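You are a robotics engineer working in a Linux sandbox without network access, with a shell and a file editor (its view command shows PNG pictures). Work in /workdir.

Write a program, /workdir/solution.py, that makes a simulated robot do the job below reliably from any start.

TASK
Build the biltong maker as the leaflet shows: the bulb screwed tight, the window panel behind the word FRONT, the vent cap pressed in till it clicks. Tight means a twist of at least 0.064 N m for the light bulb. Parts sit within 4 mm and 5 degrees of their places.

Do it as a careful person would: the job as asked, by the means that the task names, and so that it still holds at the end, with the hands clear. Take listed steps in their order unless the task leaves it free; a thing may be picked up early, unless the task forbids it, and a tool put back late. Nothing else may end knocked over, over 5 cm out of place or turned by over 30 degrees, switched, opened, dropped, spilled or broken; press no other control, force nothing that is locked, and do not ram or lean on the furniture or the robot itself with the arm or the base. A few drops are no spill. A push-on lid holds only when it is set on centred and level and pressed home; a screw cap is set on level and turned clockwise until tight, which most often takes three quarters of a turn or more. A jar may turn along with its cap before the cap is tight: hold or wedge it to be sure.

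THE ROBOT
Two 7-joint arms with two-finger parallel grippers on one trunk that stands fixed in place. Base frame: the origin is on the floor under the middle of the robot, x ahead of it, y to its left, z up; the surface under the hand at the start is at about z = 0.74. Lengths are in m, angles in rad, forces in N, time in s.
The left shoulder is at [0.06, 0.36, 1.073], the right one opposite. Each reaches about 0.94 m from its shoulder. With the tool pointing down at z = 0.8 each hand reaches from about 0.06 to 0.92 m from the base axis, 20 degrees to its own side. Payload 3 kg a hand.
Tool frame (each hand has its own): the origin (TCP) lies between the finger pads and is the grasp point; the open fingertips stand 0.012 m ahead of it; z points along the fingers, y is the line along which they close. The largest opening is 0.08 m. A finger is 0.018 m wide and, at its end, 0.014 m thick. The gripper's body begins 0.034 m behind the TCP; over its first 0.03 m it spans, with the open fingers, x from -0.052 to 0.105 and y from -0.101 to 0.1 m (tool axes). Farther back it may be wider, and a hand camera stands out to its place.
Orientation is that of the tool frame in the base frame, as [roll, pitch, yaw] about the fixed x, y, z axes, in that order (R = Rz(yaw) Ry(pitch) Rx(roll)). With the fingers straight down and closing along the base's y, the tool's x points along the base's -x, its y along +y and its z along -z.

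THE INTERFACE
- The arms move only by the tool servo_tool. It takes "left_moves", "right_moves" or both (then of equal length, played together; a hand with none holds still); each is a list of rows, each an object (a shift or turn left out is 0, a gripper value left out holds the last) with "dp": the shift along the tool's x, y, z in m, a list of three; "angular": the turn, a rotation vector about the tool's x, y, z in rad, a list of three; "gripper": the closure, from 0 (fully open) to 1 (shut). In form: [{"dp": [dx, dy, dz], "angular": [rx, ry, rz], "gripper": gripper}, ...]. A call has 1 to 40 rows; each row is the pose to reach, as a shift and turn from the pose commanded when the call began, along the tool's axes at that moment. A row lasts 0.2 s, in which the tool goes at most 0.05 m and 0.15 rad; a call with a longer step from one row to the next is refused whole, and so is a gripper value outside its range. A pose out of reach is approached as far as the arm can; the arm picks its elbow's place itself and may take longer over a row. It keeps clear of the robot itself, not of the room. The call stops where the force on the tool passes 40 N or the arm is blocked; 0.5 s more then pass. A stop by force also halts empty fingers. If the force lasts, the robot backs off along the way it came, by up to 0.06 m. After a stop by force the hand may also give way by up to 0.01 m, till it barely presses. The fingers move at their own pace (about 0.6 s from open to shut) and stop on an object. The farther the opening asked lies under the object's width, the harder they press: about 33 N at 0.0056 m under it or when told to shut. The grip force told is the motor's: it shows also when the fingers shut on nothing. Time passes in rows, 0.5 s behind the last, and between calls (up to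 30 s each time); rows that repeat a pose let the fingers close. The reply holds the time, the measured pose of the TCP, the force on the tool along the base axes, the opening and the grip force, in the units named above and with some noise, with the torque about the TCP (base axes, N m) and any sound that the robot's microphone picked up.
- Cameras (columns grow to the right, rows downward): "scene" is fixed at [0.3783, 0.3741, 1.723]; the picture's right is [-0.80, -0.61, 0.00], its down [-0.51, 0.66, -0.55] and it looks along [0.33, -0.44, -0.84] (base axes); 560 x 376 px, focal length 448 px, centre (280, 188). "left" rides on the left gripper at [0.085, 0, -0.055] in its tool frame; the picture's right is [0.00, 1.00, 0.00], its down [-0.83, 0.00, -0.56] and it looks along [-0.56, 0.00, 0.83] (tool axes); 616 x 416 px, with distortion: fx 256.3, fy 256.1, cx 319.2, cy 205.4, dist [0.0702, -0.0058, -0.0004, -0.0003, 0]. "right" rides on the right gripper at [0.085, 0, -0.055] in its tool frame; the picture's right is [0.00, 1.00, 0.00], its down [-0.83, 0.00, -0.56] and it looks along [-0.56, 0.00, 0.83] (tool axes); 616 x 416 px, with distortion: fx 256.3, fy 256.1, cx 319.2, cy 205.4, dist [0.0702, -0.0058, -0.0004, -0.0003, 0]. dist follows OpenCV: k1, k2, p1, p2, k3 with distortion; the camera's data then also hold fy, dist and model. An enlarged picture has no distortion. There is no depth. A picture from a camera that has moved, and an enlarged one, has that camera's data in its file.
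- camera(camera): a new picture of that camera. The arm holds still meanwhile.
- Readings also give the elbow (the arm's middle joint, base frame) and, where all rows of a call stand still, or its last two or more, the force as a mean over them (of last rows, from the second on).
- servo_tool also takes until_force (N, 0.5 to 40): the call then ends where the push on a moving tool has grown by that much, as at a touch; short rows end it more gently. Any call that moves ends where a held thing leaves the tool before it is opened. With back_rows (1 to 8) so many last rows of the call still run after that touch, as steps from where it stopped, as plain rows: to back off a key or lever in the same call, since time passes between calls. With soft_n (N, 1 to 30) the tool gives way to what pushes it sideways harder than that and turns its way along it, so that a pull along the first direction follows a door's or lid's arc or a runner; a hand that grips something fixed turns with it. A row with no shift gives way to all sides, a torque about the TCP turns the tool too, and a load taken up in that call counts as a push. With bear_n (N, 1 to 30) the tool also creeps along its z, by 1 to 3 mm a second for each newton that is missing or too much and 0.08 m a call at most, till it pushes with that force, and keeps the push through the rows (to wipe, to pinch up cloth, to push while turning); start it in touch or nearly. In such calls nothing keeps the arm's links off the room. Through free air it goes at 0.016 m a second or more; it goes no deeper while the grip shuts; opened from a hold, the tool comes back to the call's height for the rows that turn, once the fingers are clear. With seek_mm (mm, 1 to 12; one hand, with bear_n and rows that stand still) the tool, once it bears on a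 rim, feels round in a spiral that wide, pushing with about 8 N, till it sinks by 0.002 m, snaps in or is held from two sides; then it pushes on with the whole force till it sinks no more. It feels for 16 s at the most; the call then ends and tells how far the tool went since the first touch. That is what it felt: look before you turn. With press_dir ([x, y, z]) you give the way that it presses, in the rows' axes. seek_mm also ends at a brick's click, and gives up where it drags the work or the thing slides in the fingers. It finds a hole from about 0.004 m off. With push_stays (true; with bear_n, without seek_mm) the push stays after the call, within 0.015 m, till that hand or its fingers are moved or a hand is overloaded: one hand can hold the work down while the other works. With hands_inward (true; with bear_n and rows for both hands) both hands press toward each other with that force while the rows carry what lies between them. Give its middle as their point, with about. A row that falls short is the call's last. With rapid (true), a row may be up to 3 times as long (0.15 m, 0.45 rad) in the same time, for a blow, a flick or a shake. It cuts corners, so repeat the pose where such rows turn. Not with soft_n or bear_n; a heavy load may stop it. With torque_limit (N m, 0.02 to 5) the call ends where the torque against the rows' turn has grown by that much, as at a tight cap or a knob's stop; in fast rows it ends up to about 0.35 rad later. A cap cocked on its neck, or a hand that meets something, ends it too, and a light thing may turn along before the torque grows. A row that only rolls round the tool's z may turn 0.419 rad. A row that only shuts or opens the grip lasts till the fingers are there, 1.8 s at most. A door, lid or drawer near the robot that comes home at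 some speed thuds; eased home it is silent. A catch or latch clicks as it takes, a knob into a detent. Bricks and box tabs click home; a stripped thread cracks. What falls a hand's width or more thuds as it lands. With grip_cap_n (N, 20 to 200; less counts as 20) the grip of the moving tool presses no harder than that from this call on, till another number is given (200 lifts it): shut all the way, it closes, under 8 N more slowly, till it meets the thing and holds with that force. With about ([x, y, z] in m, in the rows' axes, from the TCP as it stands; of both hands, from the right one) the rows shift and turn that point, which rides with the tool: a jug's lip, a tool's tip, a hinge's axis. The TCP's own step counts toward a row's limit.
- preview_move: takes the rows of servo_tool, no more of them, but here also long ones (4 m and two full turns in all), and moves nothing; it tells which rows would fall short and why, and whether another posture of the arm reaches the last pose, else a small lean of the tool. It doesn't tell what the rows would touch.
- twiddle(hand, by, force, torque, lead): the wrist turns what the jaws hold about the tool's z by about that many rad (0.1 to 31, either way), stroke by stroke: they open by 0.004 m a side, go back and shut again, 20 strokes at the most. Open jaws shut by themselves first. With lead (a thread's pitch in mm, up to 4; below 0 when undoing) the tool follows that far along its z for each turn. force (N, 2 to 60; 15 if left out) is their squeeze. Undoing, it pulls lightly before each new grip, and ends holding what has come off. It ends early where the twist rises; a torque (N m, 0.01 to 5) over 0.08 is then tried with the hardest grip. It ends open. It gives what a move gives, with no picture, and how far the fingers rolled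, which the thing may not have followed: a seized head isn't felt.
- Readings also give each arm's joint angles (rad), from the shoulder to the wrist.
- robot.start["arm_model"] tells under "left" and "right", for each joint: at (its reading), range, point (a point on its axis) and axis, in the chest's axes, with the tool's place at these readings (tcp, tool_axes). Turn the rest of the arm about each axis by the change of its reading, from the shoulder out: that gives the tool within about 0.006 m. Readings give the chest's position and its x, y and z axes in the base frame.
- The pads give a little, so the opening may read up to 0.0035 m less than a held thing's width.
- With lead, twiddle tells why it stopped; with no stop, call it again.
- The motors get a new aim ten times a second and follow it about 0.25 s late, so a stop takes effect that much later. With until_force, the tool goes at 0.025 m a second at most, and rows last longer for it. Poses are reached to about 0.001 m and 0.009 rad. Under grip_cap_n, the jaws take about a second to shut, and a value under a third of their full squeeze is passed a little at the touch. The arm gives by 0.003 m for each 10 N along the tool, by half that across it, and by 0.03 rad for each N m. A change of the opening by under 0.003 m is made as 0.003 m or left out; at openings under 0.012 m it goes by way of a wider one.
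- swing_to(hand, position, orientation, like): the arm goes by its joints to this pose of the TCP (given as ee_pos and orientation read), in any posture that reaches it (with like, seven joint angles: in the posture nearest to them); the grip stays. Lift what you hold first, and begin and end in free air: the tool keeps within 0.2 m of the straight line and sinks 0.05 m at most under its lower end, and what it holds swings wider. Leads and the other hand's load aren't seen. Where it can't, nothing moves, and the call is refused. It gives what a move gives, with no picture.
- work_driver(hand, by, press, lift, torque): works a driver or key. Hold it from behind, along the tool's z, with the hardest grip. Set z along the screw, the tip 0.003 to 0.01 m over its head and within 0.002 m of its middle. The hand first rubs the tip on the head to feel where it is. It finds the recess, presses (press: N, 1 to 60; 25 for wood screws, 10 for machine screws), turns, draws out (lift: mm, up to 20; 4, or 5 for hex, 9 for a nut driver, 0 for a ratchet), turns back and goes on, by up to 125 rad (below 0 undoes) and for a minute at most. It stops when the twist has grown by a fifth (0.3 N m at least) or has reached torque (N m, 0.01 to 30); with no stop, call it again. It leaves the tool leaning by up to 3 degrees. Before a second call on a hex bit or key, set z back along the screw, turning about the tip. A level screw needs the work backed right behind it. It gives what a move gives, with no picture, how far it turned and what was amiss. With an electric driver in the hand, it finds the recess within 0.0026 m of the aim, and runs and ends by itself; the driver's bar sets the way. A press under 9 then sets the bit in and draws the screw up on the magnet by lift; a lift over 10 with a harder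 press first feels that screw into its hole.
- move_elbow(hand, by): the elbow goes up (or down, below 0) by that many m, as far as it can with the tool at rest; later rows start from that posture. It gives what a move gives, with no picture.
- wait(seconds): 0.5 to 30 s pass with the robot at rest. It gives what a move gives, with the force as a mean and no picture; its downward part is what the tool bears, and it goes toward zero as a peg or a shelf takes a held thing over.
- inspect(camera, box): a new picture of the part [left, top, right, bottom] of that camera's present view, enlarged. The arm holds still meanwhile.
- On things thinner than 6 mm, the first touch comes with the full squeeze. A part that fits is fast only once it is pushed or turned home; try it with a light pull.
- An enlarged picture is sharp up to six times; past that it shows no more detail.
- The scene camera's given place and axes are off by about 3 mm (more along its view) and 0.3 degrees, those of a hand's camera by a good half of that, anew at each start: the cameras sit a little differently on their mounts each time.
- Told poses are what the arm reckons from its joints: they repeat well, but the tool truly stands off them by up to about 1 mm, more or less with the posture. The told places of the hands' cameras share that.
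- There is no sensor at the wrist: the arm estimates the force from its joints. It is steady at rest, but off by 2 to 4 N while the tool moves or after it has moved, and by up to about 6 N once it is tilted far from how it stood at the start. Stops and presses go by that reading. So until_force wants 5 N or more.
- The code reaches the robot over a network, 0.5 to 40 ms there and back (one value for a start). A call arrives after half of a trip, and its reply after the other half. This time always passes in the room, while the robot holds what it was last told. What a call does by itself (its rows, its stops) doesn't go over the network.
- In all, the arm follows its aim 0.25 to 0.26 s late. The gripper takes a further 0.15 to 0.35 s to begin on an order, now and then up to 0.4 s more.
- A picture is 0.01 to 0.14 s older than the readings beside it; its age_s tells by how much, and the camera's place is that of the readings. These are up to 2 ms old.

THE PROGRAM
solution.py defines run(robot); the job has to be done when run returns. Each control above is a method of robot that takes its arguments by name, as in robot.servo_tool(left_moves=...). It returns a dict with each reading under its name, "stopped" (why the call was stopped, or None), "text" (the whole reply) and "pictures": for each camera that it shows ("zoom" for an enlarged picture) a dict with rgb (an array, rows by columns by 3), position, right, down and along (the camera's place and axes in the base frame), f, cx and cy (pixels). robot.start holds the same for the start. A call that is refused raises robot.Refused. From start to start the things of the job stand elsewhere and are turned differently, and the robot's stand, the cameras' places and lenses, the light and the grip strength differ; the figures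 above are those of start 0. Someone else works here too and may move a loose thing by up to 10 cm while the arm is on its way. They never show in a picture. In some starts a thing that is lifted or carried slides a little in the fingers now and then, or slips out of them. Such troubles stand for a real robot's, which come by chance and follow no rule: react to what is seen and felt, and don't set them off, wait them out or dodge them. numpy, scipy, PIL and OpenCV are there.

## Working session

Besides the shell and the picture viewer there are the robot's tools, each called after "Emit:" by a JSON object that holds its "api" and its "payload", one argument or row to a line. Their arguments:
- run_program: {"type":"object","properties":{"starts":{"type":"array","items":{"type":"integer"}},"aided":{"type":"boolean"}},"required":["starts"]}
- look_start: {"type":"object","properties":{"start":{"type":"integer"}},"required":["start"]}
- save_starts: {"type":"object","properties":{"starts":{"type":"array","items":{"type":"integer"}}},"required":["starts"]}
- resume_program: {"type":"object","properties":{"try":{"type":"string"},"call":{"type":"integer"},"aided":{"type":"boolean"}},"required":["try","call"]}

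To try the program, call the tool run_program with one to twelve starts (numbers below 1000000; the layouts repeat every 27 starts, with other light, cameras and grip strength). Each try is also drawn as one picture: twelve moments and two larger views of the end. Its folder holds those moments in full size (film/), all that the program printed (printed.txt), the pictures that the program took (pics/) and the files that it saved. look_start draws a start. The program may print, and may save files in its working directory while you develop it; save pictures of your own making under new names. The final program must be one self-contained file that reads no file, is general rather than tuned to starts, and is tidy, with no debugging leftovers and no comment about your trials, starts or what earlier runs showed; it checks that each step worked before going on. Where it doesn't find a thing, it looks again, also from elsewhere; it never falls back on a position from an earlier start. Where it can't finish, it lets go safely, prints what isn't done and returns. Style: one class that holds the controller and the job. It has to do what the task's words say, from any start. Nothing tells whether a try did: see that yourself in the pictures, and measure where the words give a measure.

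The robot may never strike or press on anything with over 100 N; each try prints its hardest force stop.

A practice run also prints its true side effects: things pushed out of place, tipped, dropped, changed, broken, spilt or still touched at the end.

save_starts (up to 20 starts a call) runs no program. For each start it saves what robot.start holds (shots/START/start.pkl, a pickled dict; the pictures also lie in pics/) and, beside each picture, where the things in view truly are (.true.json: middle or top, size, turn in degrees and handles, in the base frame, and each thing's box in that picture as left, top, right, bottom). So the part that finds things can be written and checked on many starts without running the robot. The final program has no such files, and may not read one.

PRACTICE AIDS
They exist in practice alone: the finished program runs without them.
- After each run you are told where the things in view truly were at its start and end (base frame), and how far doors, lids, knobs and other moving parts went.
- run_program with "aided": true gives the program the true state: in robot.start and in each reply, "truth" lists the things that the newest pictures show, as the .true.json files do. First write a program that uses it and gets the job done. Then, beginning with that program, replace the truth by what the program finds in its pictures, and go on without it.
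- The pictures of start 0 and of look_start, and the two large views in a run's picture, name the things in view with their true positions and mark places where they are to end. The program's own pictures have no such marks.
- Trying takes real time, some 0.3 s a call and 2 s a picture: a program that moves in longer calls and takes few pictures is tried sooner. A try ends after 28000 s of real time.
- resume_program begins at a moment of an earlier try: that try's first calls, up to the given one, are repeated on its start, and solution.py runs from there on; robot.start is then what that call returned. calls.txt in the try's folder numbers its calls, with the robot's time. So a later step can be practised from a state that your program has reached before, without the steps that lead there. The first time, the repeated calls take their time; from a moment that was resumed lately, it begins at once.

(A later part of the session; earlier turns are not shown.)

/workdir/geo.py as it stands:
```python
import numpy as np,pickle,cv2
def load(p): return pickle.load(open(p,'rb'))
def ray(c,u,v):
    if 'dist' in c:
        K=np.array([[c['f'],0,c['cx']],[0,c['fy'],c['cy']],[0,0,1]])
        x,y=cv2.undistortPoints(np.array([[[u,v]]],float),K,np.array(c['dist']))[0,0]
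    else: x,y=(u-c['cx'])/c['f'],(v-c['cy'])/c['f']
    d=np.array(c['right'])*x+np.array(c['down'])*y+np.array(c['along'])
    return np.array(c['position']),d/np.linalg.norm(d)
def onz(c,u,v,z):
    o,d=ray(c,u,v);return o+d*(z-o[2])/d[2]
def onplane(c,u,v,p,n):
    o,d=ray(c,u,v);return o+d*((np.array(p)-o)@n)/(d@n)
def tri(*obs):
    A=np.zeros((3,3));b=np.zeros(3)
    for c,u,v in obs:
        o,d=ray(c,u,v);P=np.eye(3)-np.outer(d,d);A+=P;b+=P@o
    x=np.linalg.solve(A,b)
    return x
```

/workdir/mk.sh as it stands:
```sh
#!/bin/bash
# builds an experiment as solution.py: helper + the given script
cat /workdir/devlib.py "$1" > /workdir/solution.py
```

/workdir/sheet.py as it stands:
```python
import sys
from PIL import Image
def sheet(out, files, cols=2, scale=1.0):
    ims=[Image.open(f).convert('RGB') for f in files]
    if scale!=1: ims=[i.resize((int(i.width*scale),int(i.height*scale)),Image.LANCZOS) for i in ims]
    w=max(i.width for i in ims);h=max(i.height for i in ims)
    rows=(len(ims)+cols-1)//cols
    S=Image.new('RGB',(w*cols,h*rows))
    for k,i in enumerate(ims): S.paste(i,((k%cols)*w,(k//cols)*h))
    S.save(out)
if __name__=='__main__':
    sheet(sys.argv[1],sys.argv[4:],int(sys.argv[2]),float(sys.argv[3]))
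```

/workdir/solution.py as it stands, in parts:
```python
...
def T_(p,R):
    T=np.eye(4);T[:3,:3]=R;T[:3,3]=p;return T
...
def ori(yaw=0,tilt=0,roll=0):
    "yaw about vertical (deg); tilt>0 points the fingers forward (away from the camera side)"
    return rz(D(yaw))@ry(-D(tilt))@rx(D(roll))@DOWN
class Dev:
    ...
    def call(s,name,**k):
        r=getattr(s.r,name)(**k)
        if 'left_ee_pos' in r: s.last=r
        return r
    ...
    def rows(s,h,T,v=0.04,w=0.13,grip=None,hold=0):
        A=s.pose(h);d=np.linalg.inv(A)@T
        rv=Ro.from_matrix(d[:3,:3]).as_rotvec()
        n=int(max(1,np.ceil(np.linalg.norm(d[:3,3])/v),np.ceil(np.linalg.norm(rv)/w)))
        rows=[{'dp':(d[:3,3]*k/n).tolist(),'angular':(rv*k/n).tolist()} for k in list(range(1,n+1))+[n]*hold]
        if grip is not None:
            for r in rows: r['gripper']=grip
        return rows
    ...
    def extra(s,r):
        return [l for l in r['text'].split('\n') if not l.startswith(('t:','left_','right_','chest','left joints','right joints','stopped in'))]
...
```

Emit:
{"api": "run_program", "payload": {
  "starts": [0],
  "aided": true
}}

```text
start 0: the program ran to its end; ended at 105 s after 62 calls; force stops 0; side effects: none; picture: runs/008_start0/film.png
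truly, at the start (base frame, m): back panel middle [0.799, 0.269, 0.866], turned -7.0 degrees; window panel middle [0.787, 0.166, 0.866], turned -7.0 degrees; gauze panel middle [0.794, 0.223, 0.865], turned -7.0 degrees; gauze panel middle [0.782, 0.12, 0.865], turned -7.0 degrees; drip pan middle [0.536, -0.468, 0.749], turned -83.0 degrees; hanging rod middle [0.489, -0.103, 0.76], turned -97.0 degrees; hanging rod middle [0.523, -0.107, 0.76], turned -97.0 degrees; hanging rod middle [0.558, -0.112, 0.76], turned -97.0 degrees; vented lid middle [0.708, -0.428, 0.758], turned -87.0 degrees; light bulb middle [0.594, 0.094, 0.78], turned -79.0 degrees; vent cap middle [0.551, -0.305, 0.752], turned -87.0 degrees; grooved base middle [0.695, -0.12, 0.804], turned -90.0 degrees; rod rest middle [0.523, -0.107, 0.75], turned -97.0 degrees
truly, at the end (base frame, m): back panel middle [0.798, 0.266, 0.865], turned -7.0 degrees; window panel middle [0.786, 0.163, 0.865], turned -7.0 degrees; gauze panel middle [0.794, 0.224, 0.865], turned -7.0 degrees; gauze panel middle [0.781, 0.12, 0.865], turned -7.0 degrees; drip pan middle [0.536, -0.468, 0.749], turned -83.0 degrees; hanging rod middle [0.489, -0.103, 0.76], turned -97.0 degrees; hanging rod middle [0.523, -0.107, 0.76], turned -97.0 degrees; hanging rod middle [0.558, -0.112, 0.76], turned -97.0 degrees; vented lid middle [0.708, -0.428, 0.758], turned -87.0 degrees; light bulb middle [0.594, 0.094, 0.78], turned -79.0 degrees; vent cap middle [0.551, -0.305, 0.752], turned -87.0 degrees; panel holder middle [0.79, 0.188, 0.758], turned -97.0 degrees; bulb stand middle [0.594, 0.094, 0.752], turned -79.0 degrees; grooved base middle [0.695, -0.12, 0.804], turned -90.0 degrees; rod rest middle [0.523, -0.107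, 0.75], turned -97.0 degrees
grip right 0.0198 0.1 [-0.8, -1.0, -0.2] []
go left [0.55   0.1569 1.2193] err [0.1 0.3 0. ] [-0.5 -0.1 -0.1] F [0.1, 0.9, 3.0] M [0.02, 0.01, 0.06] w 0.08 None []
fine 0 [ 0.1 -0.   0.1] [-0. -0. -0.]
fine 1 [ 0.1 -0.   0.1] [ 0.08 -0.    0.08]
fine 2 [0.4 1.2 0.4] [ 0.08 -0.    0.08]
fine 3 [0.2 1.2 0.4] [ 0.08 -0.    0.08]
fine 4 [0.2 1.2 0.4] [ 0.08 -0.    0.08]
fine 5 [0.1 2.7 0.3] [ 0.08 -0.    0.08]
fine 6 [0.1 2.6 0.4] [ 0.08 -0.    0.08]
fine 7 [0.1 2.6 0.4] [ 0.08 -0.    0.08]
fine 8 [0.1 2.6 0.4] [ 0.08 -0.    0.08]
fine 9 [0.3 1.1 0.4] [ 0.08 -0.    0.08]
fine 10 [0.2 1.2 0.4] [ 0.08 -0.    0.08]
fine 11 [0.2 1.1 0.4] [ 0.08 -0.    0.08]
fine 12 [0.3 1.1 0.4] [ 0.08 -0.    0.08]
fine 13 [-0.1  0.5  0.6] [ 0.08 -0.    0.08]
wait 0 [-0.1  0.5  0.4] [ 0.08 -0.    0.08]
wait 1 [-0.2  0.5  0.5] [ 0.08 -0.    0.08]
wait 2 [-0.1  0.5  0.4] [ 0.08 -0.    0.08]
down 0 [1.4 0.6 2.4] [ 0.08 -0.    0.08]
down 1 [3.6 0.7 4.7] [ 0.08 -0.    0.08]
down 2 [5.8 0.5 6.7] [ 0.08 -0.    0.08]
down 3 [7.8 0.4 8.6] [ 0.08 -0.    0.08]
down 4 [10.1  0.4 10.6] [ 0.08 -0.    0.08]
down 5 [11.9  0.4 12.5] [-0. -0. -0.]
go left [0.7047 0.2806 0.967 ] err [-0.  -0.8  0.4] [ 0.1 -0.2  0.1] F [1.7, 2.2, 1.5] M [-0.45, 0.26, 0.02] w 0.04 None []
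grip left 0.009 32.8 [1.6, 1.1, 1.6] []
   T back panel [0.799, 0.267, 0.866] -7.0 1 [0.748, 0.983]
go left [0.7047 0.2806 0.987 ] err [-0.3 -0.9  0.7] [ 0.1  0.2 -0.1] F [1.7, -1.7, -0.6] M [-0.61, 0.46, 0.17] w 0.009 None []
   T back panel [0.798, 0.267, 0.886] -7.0 1 [0.767, 1.004]
   T back panel [0.798, 0.267, 0.885] -7.0 1 [0.767, 1.003]
grip left 0.009 19.8 [1.6, 0.4, -1.3] []
   T back panel [0.798, 0.268, 0.885] -7.0 1 [0.766, 1.003]
   T back panel [0.798, 0.268, 0.885] -7.0 1 [0.766, 1.003]
go left [0.7047 0.2806 0.967 ] err [-0.   0.5  1.2] [ 0.1 -0.2 -0.2] F [0.9, -0.8, 1.7] M [-0.63, 0.31, 0.22] w 0.009 None []
grip left 0.04 0.1 [-0.3, 0.7, 1.2] []
   T back panel [0.798, 0.266, 0.865] -7.0 0 [0.748, 0.983]
```

```bash
cd /workdir; head -32 runs/008_start0/printed.txt | cut -c1-170; cd runs/008_start0; python3 /workdir/sheet.py /workdir/w/a.png 2 1.3 hand_side.png hand_back.png hand_under.png fingers.png
```

```text
grip right 0.0198 0.1 [-0.8, -1.0, -0.2] []
go left [0.55   0.1569 1.2193] err [0.1 0.3 0. ] [-0.5 -0.1 -0.1] F [0.1, 0.9, 3.0] M [0.02, 0.01, 0.06] w 0.08 None []
fine 0 [ 0.1 -0.   0.1] [-0. -0. -0.]
fine 1 [ 0.1 -0.   0.1] [ 0.08 -0.    0.08]
fine 2 [0.4 1.2 0.4] [ 0.08 -0.    0.08]
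fine 3 [0.2 1.2 0.4] [ 0.08 -0.    0.08]
fine 4 [0.2 1.2 0.4] [ 0.08 -0.    0.08]
fine 5 [0.1 2.7 0.3] [ 0.08 -0.    0.08]
fine 6 [0.1 2.6 0.4] [ 0.08 -0.    0.08]
fine 7 [0.1 2.6 0.4] [ 0.08 -0.    0.08]
fine 8 [0.1 2.6 0.4] [ 0.08 -0.    0.08]
fine 9 [0.3 1.1 0.4] [ 0.08 -0.    0.08]
fine 10 [0.2 1.2 0.4] [ 0.08 -0.    0.08]
fine 11 [0.2 1.1 0.4] [ 0.08 -0.    0.08]
fine 12 [0.3 1.1 0.4] [ 0.08 -0.    0.08]
fine 13 [-0.1  0.5  0.6] [ 0.08 -0.    0.08]
wait 0 [-0.1  0.5  0.4] [ 0.08 -0.    0.08]
wait 1 [-0.2  0.5  0.5] [ 0.08 -0.    0.08]
wait 2 [-0.1  0.5  0.4] [ 0.08 -0.    0.08]
down 0 [1.4 0.6 2.4] [ 0.08 -0.    0.08]
down 1 [3.6 0.7 4.7] [ 0.08 -0.    0.08]
down 2 [5.8 0.5 6.7] [ 0.08 -0.    0.08]
down 3 [7.8 0.4 8.6] [ 0.08 -0.    0.08]
down 4 [10.1  0.4 10.6] [ 0.08 -0.    0.08]
down 5 [11.9  0.4 12.5] [-0. -0. -0.]
go left [0.7047 0.2806 0.967 ] err [-0.  -0.8  0.4] [ 0.1 -0.2  0.1] F [1.7, 2.2, 1.5] M [-0.45, 0.26, 0.02] w 0.04 None []
grip left 0.009 32.8 [1.6, 1.1, 1.6] []
   T back panel [0.799, 0.267, 0.866] -7.0 1 [0.748, 0.983]
go left [0.7047 0.2806 0.987 ] err [-0.3 -0.9  0.7] [ 0.1  0.2 -0.1] F [1.7, -1.7, -0.6] M [-0.61, 0.46, 0.17] w 0.009 None []
   T back panel [0.798, 0.267, 0.886] -7.0 1 [0.767, 1.004]
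   T back panel [0.798, 0.267, 0.885] -7.0 1 [0.767, 1.003]
grip left 0.009 19.8 [1.6, 0.4, -1.3] []
```

View /workdir/w/a.png

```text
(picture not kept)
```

```bash
cd /workdir; python3 - <<'E'
from geo import *
np.set_printoptions(precision=4,suppress=True)
R='runs/008_start0/';k=1.3
a=load(R+'hand_side.pkl');T=load(R+'hp1.pkl')
def P(c,T,u,v,ax,off):
    x=onplane(c,u/k,v/k,T[:3,3]+T[:3,ax]*off,T[:3,ax]);return T[:3,:3].T@(x-T[:3,3])
for n,u,v,o in (('tip',378,91,.024),('tip',412,91,.024),('fbase',372,178,.035),('fbase',417,178,.035),('palm',352,179,.09),('palm',437,179,.09),('palm top',352,358,.095),('box',458,213,.017),('box',503,213,.017),('box',503,288,.017),('cam',198,223,.012),('cam',169,262,.012),('cam',212,291,.012),('cam',244,251,0.0),('strut',335,312,0),('wrist',307,345,0),('wrist',485,345,0),('wrist',307,445,0)):
    print(n,P(a,T,u,v,1,o))
b=load(R+'hand_back.pkl');T=load(R+'hp2.pkl')
for n,u,v,o in (('tip',1146,95,-.009),('pad',1175,95,-.009),('pad',1175,131,-.009),('knee',1123,165,-.01),('palm',987,205,0),('palm',1404,205,0),('palm',1003,189,-.018),('box',1160,208,-.052),('box',1232,289,-.052),('pilot',1381,380,-.04),('cable',988,330,0)):
    print(n,P(b,T,u-800,v,0,o))
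E
```

```text
tip [0.0108 0.024  0.0164]
tip [-0.0052  0.024   0.0164]
fbase [ 0.0133  0.035  -0.0253]
fbase [-0.0073  0.035  -0.0253]
palm [ 0.0196  0.09   -0.0302]
palm [-0.0142  0.09   -0.0303]
palm top [ 0.0194  0.095  -0.1007]
box [-0.0272  0.017  -0.0406]
box [-0.0487  0.017  -0.0406]
box [-0.0486  0.017  -0.0764]
cam [ 0.0979  0.012  -0.045 ]
cam [ 0.1119  0.012  -0.0638]
cam [ 0.0912  0.012  -0.0778]
cam [ 0.0778 -0.     -0.0585]
strut [ 0.0328 -0.     -0.0888]
wrist [ 0.0468  0.     -0.1052]
wrist [-0.0416  0.     -0.1054]
wrist [ 0.0469  0.     -0.1548]
tip [-0.009   0.0271  0.0159]
pad [-0.009   0.0131  0.0158]
pad [-0.009   0.0132 -0.0016]
knee [-0.01    0.0383 -0.018 ]
palm [-0.      0.1065 -0.0365]
palm [-0.     -0.0994 -0.0373]
palm [-0.018   0.0945 -0.0299]
box [-0.052   0.0184 -0.0408]
box [-0.052  -0.013  -0.0763]
pilot [-0.04   -0.0802 -0.1181]
cable [-0.      0.1062 -0.0983]
```

```bash
cd /workdir
mkdir -p src; cat > src/00_head.py <<'E'
"""Builds the biltong maker: bulb, drip pan, four panels, three rods, lid and vent cap.

Parts are found by matching their shapes to pictures from the hand cameras. While one hand
holds a part over its place, the other looks at both, and the offset seen is taken out.
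Lengths are in metres and angles in degrees unless a name says otherwise.
"""
from itertools import product
from types import SimpleNamespace

import cv2
import numpy as np
from scipy.spatial.transform import Rotation

HANDS = ("left", "right")
OTHER = {"left": "right", "right": "left"}
SIDE = {"left": 1, "right": -1}

# The robot.
UPPER_ARM, FOREARM, WRIST_OFFSET, WRIST_TO_TCP = 0.3266, 0.3928, 0.088, 0.207
FOREARM_BEND = np.arctan2(0.0825, 0.384)
ROLL_INWARD, ROLL_OUTWARD = 209.0, 119.0
OPEN = 0.08
DOWN = np.diag([-1.0, 1.0, -1.0, 1.0])

# The kit.
TABLE = 0.74
BASE_TOP, GROOVE_FLOOR, UPRIGHT_TOP, PEG_TOP, SOCKET_TOP = 0.036, 0.008, 0.118, 0.128, 0.058
GROOVE_X, GROOVE_Y = 0.06775, 0.10775
PANEL_HEIGHT, PANEL_HALF, WIDE_HALF, GAUZE_HALF = 0.235, 0.0045, 0.1115, 0.062
LEDGE_OUT, NOTCH_FLOOR, TOOTH_TOP, NOTCH_PITCH = 0.0155, 0.213, 0.223, 0.035
SLOT_PITCH = 0.0515
ROD_RADIUS, ROD_HALF = 0.006, 0.1015
LID_RIM, LID_TOP, COLLAR_TOP, COLLAR_RADIUS = 0.009, 0.018, 0.036, 0.027
CAP_SPIGOT, CAP_TOP, CAP_RADIUS = 0.010, 0.024, 0.026
BULB_CENTRE, BULB_RADIUS = 0.0495, 0.0225
PAN_TOP = 0.018
BOX_TOP = GROOVE_FLOOR + PANEL_HEIGHT


def shift(x=0.0, y=0.0, z=0.0):
    pose = np.eye(4)
    pose[:3, 3] = x, y, z
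    return pose


def turn(axis, degrees):
    pose = np.eye(4)
    pose[:3, :3] = Rotation.from_euler(axis, degrees, degrees=True).as_matrix()
    return pose


def about(point, motion):
    """The motion, made about the given point instead of the origin."""
    return shift(*point) @ motion @ shift(*-np.asarray(point))


def twist(vector):
    """The pose of six numbers: a shift and a rotation vector in radians."""
    pose = shift(*vector[:3])
    pose[:3, :3] = Rotation.from_rotvec(vector[3:]).as_matrix()
    return pose


def untwist(pose):
    return np.r_[pose[:3, 3], Rotation.from_matrix(pose[:3, :3]).as_rotvec()]


def inverse(pose):
    return np.linalg.inv(pose)


def apply(pose, points):
    return np.asarray(points, float) @ pose[:3, :3].T + pose[:3, 3]


def unit(vectors):
    return vectors / np.maximum(np.linalg.norm(vectors, axis=-1, keepdims=True), 1e-12)


def dot(a, b):
    return np.sum(a * b, axis=-1)


def wrap(degrees, period=360.0):
    return (degrees + period / 2) % period - period / 2


def heading(pose):
    return np.degrees(np.arctan2(pose[1, 0], pose[0, 0]))


def tool(position, yaw=0.0, tilt=0.0, roll=0.0):
    """A tool pose: fingers down, then tilted toward the heading yaw, the camera trailing."""
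    return shift(*position) @ turn("z", yaw) @ turn("x", roll) @ turn("y", -tilt) @ DOWN


def box(x, y, z):
    """A box as its lowest and highest corner; a single number stands for a range about zero."""
    return np.array([(-a, a) if np.isscalar(a) else sorted(a) for a in (x, y, z)], float).T


def box_edges(corners):
    low, high = corners
    edges = []
    for axis in range(3):
        for pick in product((low, high), repeat=2):
            ends = np.array([low, high])
            for other, corner in zip(((axis + 1) % 3, (axis + 2) % 3), pick):
                ends[:, other] = corner[other]
            if high[axis] > low[axis] and not any(np.array_equal(ends, e) for e in edges):
                edges.append(ends)
    return edges


def box_skin(corners, step):
    """Points on the surface of a box, about step apart."""
    axes = [np.linspace(a, b, int(np.ceil((b - a) / step)) + 1) for a, b in corners.T]
    grid = np.stack(np.meshgrid(*axes), -1).reshape(-1, 3)
    return grid[((grid == corners[0]) | (grid == corners[1])).any(1)]


def disc_boxes(radius, z):
    """Boxes that fill most of an upright cylinder."""
    return [box(radius * np.cos(a), radius * np.sin(a), z) for a in np.radians([20, 45, 70])]

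E
cat > e5.py <<'E'
def run(robot):
    d=Dev(robot);out={'pics':[], 'start':{k:v for k,v in robot.start.items() if k!='pictures'}};truth={}
    def shot(h,box):
        r=robot.inspect(camera=h,box=box);p=r['pictures']['zoom'];p['hand']=h;p['T']=d.pose(h);out['pics'].append(p)
        for t in r.get('truth',[]): truth[(t['name'],tuple(np.round(t['centre'],2)))]=t
    def both(L,R):
        a=d.rows('left',L);b=d.rows('right',R);n=max(len(a),len(b))
        r=d.call('servo_tool',left_moves=a+[a[-1]]*(n-len(a)),right_moves=b+[b[-1]]*(n-len(b)))
        if r['stopped'] or d.extra(r): print(r['stopped'],d.extra(r))
    l=d.pose('left')[:3,3];r=d.pose('right')[:3,3]
    both(T_([max(l[0],0.55),min(l[1],0.3),1.18],ori(0)),T_([r[0],r[1],1.18],ori(0)))
    both(T_([0.62,0.25,1.24],ori(0,-15)),T_([0.62,-0.36,1.22],ori(0,-15)))
    shot('left',[70,0,570,300]);shot('right',[90,0,550,300])
    both(T_([0.55,0.30,1.2],ori(0)),T_([0.62,-0.10,1.2],ori(0,-15)))
    shot('right',[90,0,550,300])
    both(T_([0.62,0.08,1.24],ori(0,-15)),T_([0.55,-0.36,1.2],ori(0)))
    shot('left',[70,0,570,300])
    out['truth']=list(truth.values())
    pickle.dump(out,open('overview.pkl','wb'))
E
./mk.sh e5.py
```

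```text
(no output)
```

Emit:
{"api": "run_program", "payload": {
  "starts": [27,28,31,33,34,36],
  "aided": true
}}

```text
start 27: the program ran to its end; ended at 9 s after 8 calls; force stops 0; side effects: none; picture: runs/009_start27/film.png
truly, at the start (base frame, m): back panel middle [0.799, 0.269, 0.866], turned -7.0 degrees; window panel middle [0.787, 0.166, 0.866], turned -7.0 degrees; gauze panel middle [0.794, 0.223, 0.865], turned -7.0 degrees; gauze panel middle [0.782, 0.12, 0.865], turned -7.0 degrees; drip pan middle [0.536, -0.468, 0.749], turned -83.0 degrees; hanging rod middle [0.489, -0.103, 0.76], turned -97.0 degrees; hanging rod middle [0.523, -0.107, 0.76], turned -97.0 degrees; hanging rod middle [0.558, -0.112, 0.76], turned -97.0 degrees; vented lid middle [0.708, -0.428, 0.758], turned -87.0 degrees; light bulb middle [0.594, 0.094, 0.78], turned -79.0 degrees; vent cap middle [0.551, -0.305, 0.752], turned -87.0 degrees; bulb stand middle [0.594, 0.094, 0.752], turned -79.0 degrees; panel holder middle [0.79, 0.188, 0.758], turned -97.0 degrees; grooved base middle [0.695, -0.12, 0.804], turned -90.0 degrees; rod rest middle [0.523, -0.107, 0.75], turned -97.0 degrees
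truly, at the end (base frame, m): back panel middle [0.799, 0.269, 0.866], turned -7.0 degrees; window panel middle [0.787, 0.166, 0.866], turned -7.0 degrees; gauze panel middle [0.794, 0.223, 0.865], turned -7.0 degrees; gauze panel middle [0.782, 0.12, 0.865], turned -7.0 degrees; drip pan middle [0.536, -0.468, 0.749], turned -83.0 degrees; hanging rod middle [0.489, -0.103, 0.76], turned -97.0 degrees; hanging rod middle [0.523, -0.107, 0.76], turned -97.0 degrees; hanging rod middle [0.558, -0.112, 0.76], turned -97.0 degrees; vented lid middle [0.708, -0.428, 0.758], turned -87.0 degrees; light bulb middle [0.594, 0.094, 0.78], turned -79.0 degrees; vent cap middle [0.551, -0.305, 0.752], turned -87.0 degrees

start 28: the program ran to its end; ended at 9 s after 8 calls; force stops 0; side effects: none; picture: runs/009_start28/film.png
truly, at the start (base frame, m): back panel middle [0.765, 0.362, 0.866], turned -2.0 degrees; window panel middle [0.762, 0.258, 0.866], turned -2.0 degrees; gauze panel middle [0.764, 0.316, 0.865], turned -2.0 degrees; gauze panel middle [0.76, 0.212, 0.865], turned -2.0 degrees; drip pan middle [0.582, -0.277, 0.749], turned -98.0 degrees; hanging rod middle [0.536, 0.043, 0.76], turned -98.0 degrees; hanging rod middle [0.571, 0.039, 0.76], turned -98.0 degrees; hanging rod middle [0.605, 0.034, 0.76], turned -98.0 degrees; vented lid middle [0.779, -0.286, 0.758], turned -91.0 degrees; light bulb middle [0.566, 0.241, 0.78], turned -103.0 degrees; vent cap middle [0.565, -0.12, 0.752], turned -70.0 degrees; rod rest middle [0.57, 0.039, 0.75], turned -98.0 degrees
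truly, at the end (base frame, m): back panel middle [0.765, 0.362, 0.866], turned -2.0 degrees; window panel middle [0.762, 0.258, 0.866], turned -2.0 degrees; gauze panel middle [0.764, 0.316, 0.865], turned -2.0 degrees; gauze panel middle [0.76, 0.212, 0.865], turned -2.0 degrees; drip pan middle [0.582, -0.277, 0.749], turned -98.0 degrees; hanging rod middle [0.536, 0.043, 0.76], turned -98.0 degrees; hanging rod middle [0.571, 0.039, 0.76], turned -98.0 degrees; hanging rod middle [0.605, 0.034, 0.76], turned -98.0 degrees; vented lid middle [0.779, -0.286, 0.758], turned -91.0 degrees; light bulb middle [0.566, 0.241, 0.78], turned -103.0 degrees; vent cap middle [0.565, -0.12, 0.752], turned -70.0 degrees

start 31: the program ran to its end; ended at 8 s after 8 calls; force stops 0; side effects: none; picture: runs/009_start31/film.png
truly, at the start (base frame, m): back panel middle [0.615, 0.343, 0.866], turned 15.0 degrees; window panel middle [0.643, 0.243, 0.866], turned 15.0 degrees; gauze panel middle [0.628, 0.299, 0.865], turned 15.0 degrees; gauze panel middle [0.655, 0.199, 0.865], turned 15.0 degrees; drip pan middle [0.518, -0.372, 0.749], turned -84.0 degrees; hanging rod middle [0.48, -0.074, 0.76], turned -94.0 degrees; hanging rod middle [0.514, -0.076, 0.76], turned -94.0 degrees; hanging rod middle [0.59, -0.013, 0.746], turned -89.0 degrees; vented lid middle [0.722, -0.36, 0.758], turned 77.0 degrees; light bulb middle [0.525, 0.092, 0.78], turned -85.0 degrees; vent cap middle [0.493, -0.223, 0.752], turned -84.0 degrees; panel holder middle [0.637, 0.265, 0.758], turned -75.0 degrees; bulb stand middle [0.525, 0.092, 0.752], turned -85.0 degrees; rod rest middle [0.514, -0.076, 0.75], turned -94.0 degrees
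truly, at the end (base frame, m): back panel middle [0.615, 0.343, 0.866], turned 15.0 degrees; window panel middle [0.643, 0.243, 0.866], turned 15.0 degrees; gauze panel middle [0.628, 0.299, 0.865], turned 15.0 degrees; gauze panel middle [0.655, 0.199, 0.865], turned 15.0 degrees; drip pan middle [0.518, -0.372, 0.749], turned -84.0 degrees; hanging rod middle [0.48, -0.074, 0.76], turned -94.0 degrees; hanging rod middle [0.514, -0.076, 0.76], turned -94.0 degrees; hanging rod middle [0.59, -0.013, 0.746], turned -89.0 degrees; vented lid middle [0.722, -0.36, 0.758], turned 77.0 degrees; light bulb middle [0.525, 0.092, 0.78], turned -85.0 degrees; vent cap middle [0.493, -0.223, 0.752], turned -84.0 degrees

start 33: the program ran to its end; ended at 11 s after 8 calls; force stops 0; side effects: none; picture: runs/009_start33/film.png
truly, at the start (base frame, m): back panel middle [0.795, 0.435, 0.866], turned 16.0 degrees; window panel middle [0.824, 0.335, 0.866], turned 16.0 degrees; gauze panel middle [0.808, 0.39, 0.865], turned 16.0 degrees; gauze panel middle [0.837, 0.29, 0.865], turned 16.0 degrees; drip pan middle [0.694, -0.316, 0.749], turned -106.0 degrees; hanging rod middle [0.597, 0.045, 0.76], turned -91.0 degrees; hanging rod middle [0.632, 0.044, 0.76], turned -91.0 degrees; hanging rod middle [0.667, 0.043, 0.76], turned -91.0 degrees; vented lid middle [0.893, -0.294, 0.758], turned 82.0 degrees; light bulb middle [0.612, 0.261, 0.78], turned -71.0 degrees; vent cap middle [0.649, -0.125, 0.752], turned -94.0 degrees
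truly, at the end (base frame, m): back panel middle [0.795, 0.435, 0.866], turned 16.0 degrees; window panel middle [0.824, 0.335, 0.866], turned 16.0 degrees; gauze panel middle [0.808, 0.39, 0.865], turned 16.0 degrees; gauze panel middle [0.837, 0.29, 0.865], turned 16.0 degrees; drip pan middle [0.694, -0.316, 0.749], turned -106.0 degrees; hanging rod middle [0.597, 0.045, 0.76], turned -91.0 degrees; hanging rod middle [0.632, 0.044, 0.76], turned -91.0 degrees; hanging rod middle [0.667, 0.043, 0.76], turned -91.0 degrees; vented lid middle [0.893, -0.294, 0.758], turned 82.0 degrees; light bulb middle [0.612, 0.261, 0.78], turned -71.0 degrees; vent cap middle [0.649, -0.125, 0.752], turned -94.0 degrees

start 34: the program ran to its end; ended at 7 s after 8 calls; force stops 0; side effects: none; picture: runs/009_start34/film.png
truly, at the start (base frame, m): back panel middle [0.828, 0.324, 0.866], turned -6.0 degrees; window panel middle [0.818, 0.221, 0.866], turned -6.0 degrees; gauze panel middle [0.823, 0.278, 0.865], turned -6.0 degrees; gauze panel middle [0.813, 0.175, 0.865], turned -6.0 degrees; drip pan middle [0.635, -0.381, 0.749], turned -89.0 degrees; hanging rod middle [0.578, -0.03, 0.746], turned -97.0 degrees; hanging rod middle [0.636, -0.073, 0.76], turned -92.0 degrees; hanging rod middle [0.671, -0.074, 0.76], turned -92.0 degrees; vented lid middle [0.842, -0.482, 0.758], turned 0.0 degrees; light bulb middle [0.623, 0.076, 0.78], turned -83.0 degrees; vent cap middle [0.593, -0.23, 0.752], turned -100.0 degrees; bulb stand middle [0.624, 0.076, 0.752], turned -83.0 degrees; rod rest middle [0.635, -0.073, 0.75], turned -92.0 degrees; panel holder middle [0.82, 0.243, 0.758], turned -96.0 degrees; grooved base middle [0.795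, -0.07, 0.804], turned -90.0 degrees
truly, at the end (base frame, m): back panel middle [0.828, 0.324, 0.866], turned -6.0 degrees; window panel middle [0.818, 0.221, 0.866], turned -6.0 degrees; gauze panel middle [0.823, 0.278, 0.865], turned -6.0 degrees; gauze panel middle [0.813, 0.175, 0.865], turned -6.0 degrees; drip pan middle [0.635, -0.381, 0.749], turned -89.0 degrees; hanging rod middle [0.578, -0.03, 0.746], turned -97.0 degrees; hanging rod middle [0.636, -0.073, 0.76], turned -92.0 degrees; hanging rod middle [0.671, -0.074, 0.76], turned -92.0 degrees; vented lid middle [0.842, -0.482, 0.758], turned 0.0 degrees; light bulb middle [0.623, 0.076, 0.78], turned -83.0 degrees; vent cap middle [0.593, -0.23, 0.752], turned -100.0 degrees

start 36: the program ran to its end; ended at 7 s after 8 calls; force stops 0; side effects: none; picture: runs/009_start36/film.png
truly, at the start (base frame, m): back panel middle [0.783, 0.327, 0.866], turned 9.0 degrees; window panel middle [0.799, 0.225, 0.866], turned 9.0 degrees; gauze panel middle [0.79, 0.282, 0.865], turned 9.0 degrees; gauze panel middle [0.806, 0.179, 0.865], turned 9.0 degrees; drip pan middle [0.666, -0.399, 0.749], turned 102.0 degrees; hanging rod middle [0.562, -0.064, 0.746], turned -98.0 degrees; hanging rod middle [0.64, -0.052, 0.76], turned -93.0 degrees; hanging rod middle [0.675, -0.053, 0.76], turned -93.0 degrees; vented lid middle [0.853, -0.443, 0.758], turned -91.0 degrees; light bulb middle [0.602, 0.136, 0.78], turned -84.0 degrees; vent cap middle [0.654, -0.2, 0.752], turned -98.0 degrees; bulb stand middle [0.602, 0.136, 0.752], turned -84.0 degrees
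truly, at the end (base frame, m): back panel middle [0.783, 0.327, 0.866], turned 9.0 degrees; window panel middle [0.799, 0.225, 0.866], turned 9.0 degrees; gauze panel middle [0.79, 0.282, 0.865], turned 9.0 degrees; gauze panel middle [0.806, 0.179, 0.865], turned 9.0 degrees; drip pan middle [0.666, -0.399, 0.749], turned 102.0 degrees; hanging rod middle [0.562, -0.064, 0.746], turned -98.0 degrees; hanging rod middle [0.64, -0.052, 0.76], turned -93.0 degrees; hanging rod middle [0.675, -0.053, 0.76], turned -93.0 degrees; vented lid middle [0.853, -0.443, 0.758], turned -91.0 degrees; light bulb middle [0.602, 0.136, 0.78], turned -84.0 degrees; vent cap middle [0.654, -0.2, 0.752], turned -98.0 degrees
```

```bash
cd /workdir; ls runs | tail -6; cat runs/*_start{27,28,31,33,34,36}/printed.txt; python3 sheet.py w/a.png 4 0.65 runs/*_start{27,31,33,34}/pics/00[1-9]_zoom.png
```

```text
009_start27
009_start28
009_start31
009_start33
009_start34
009_start36
```

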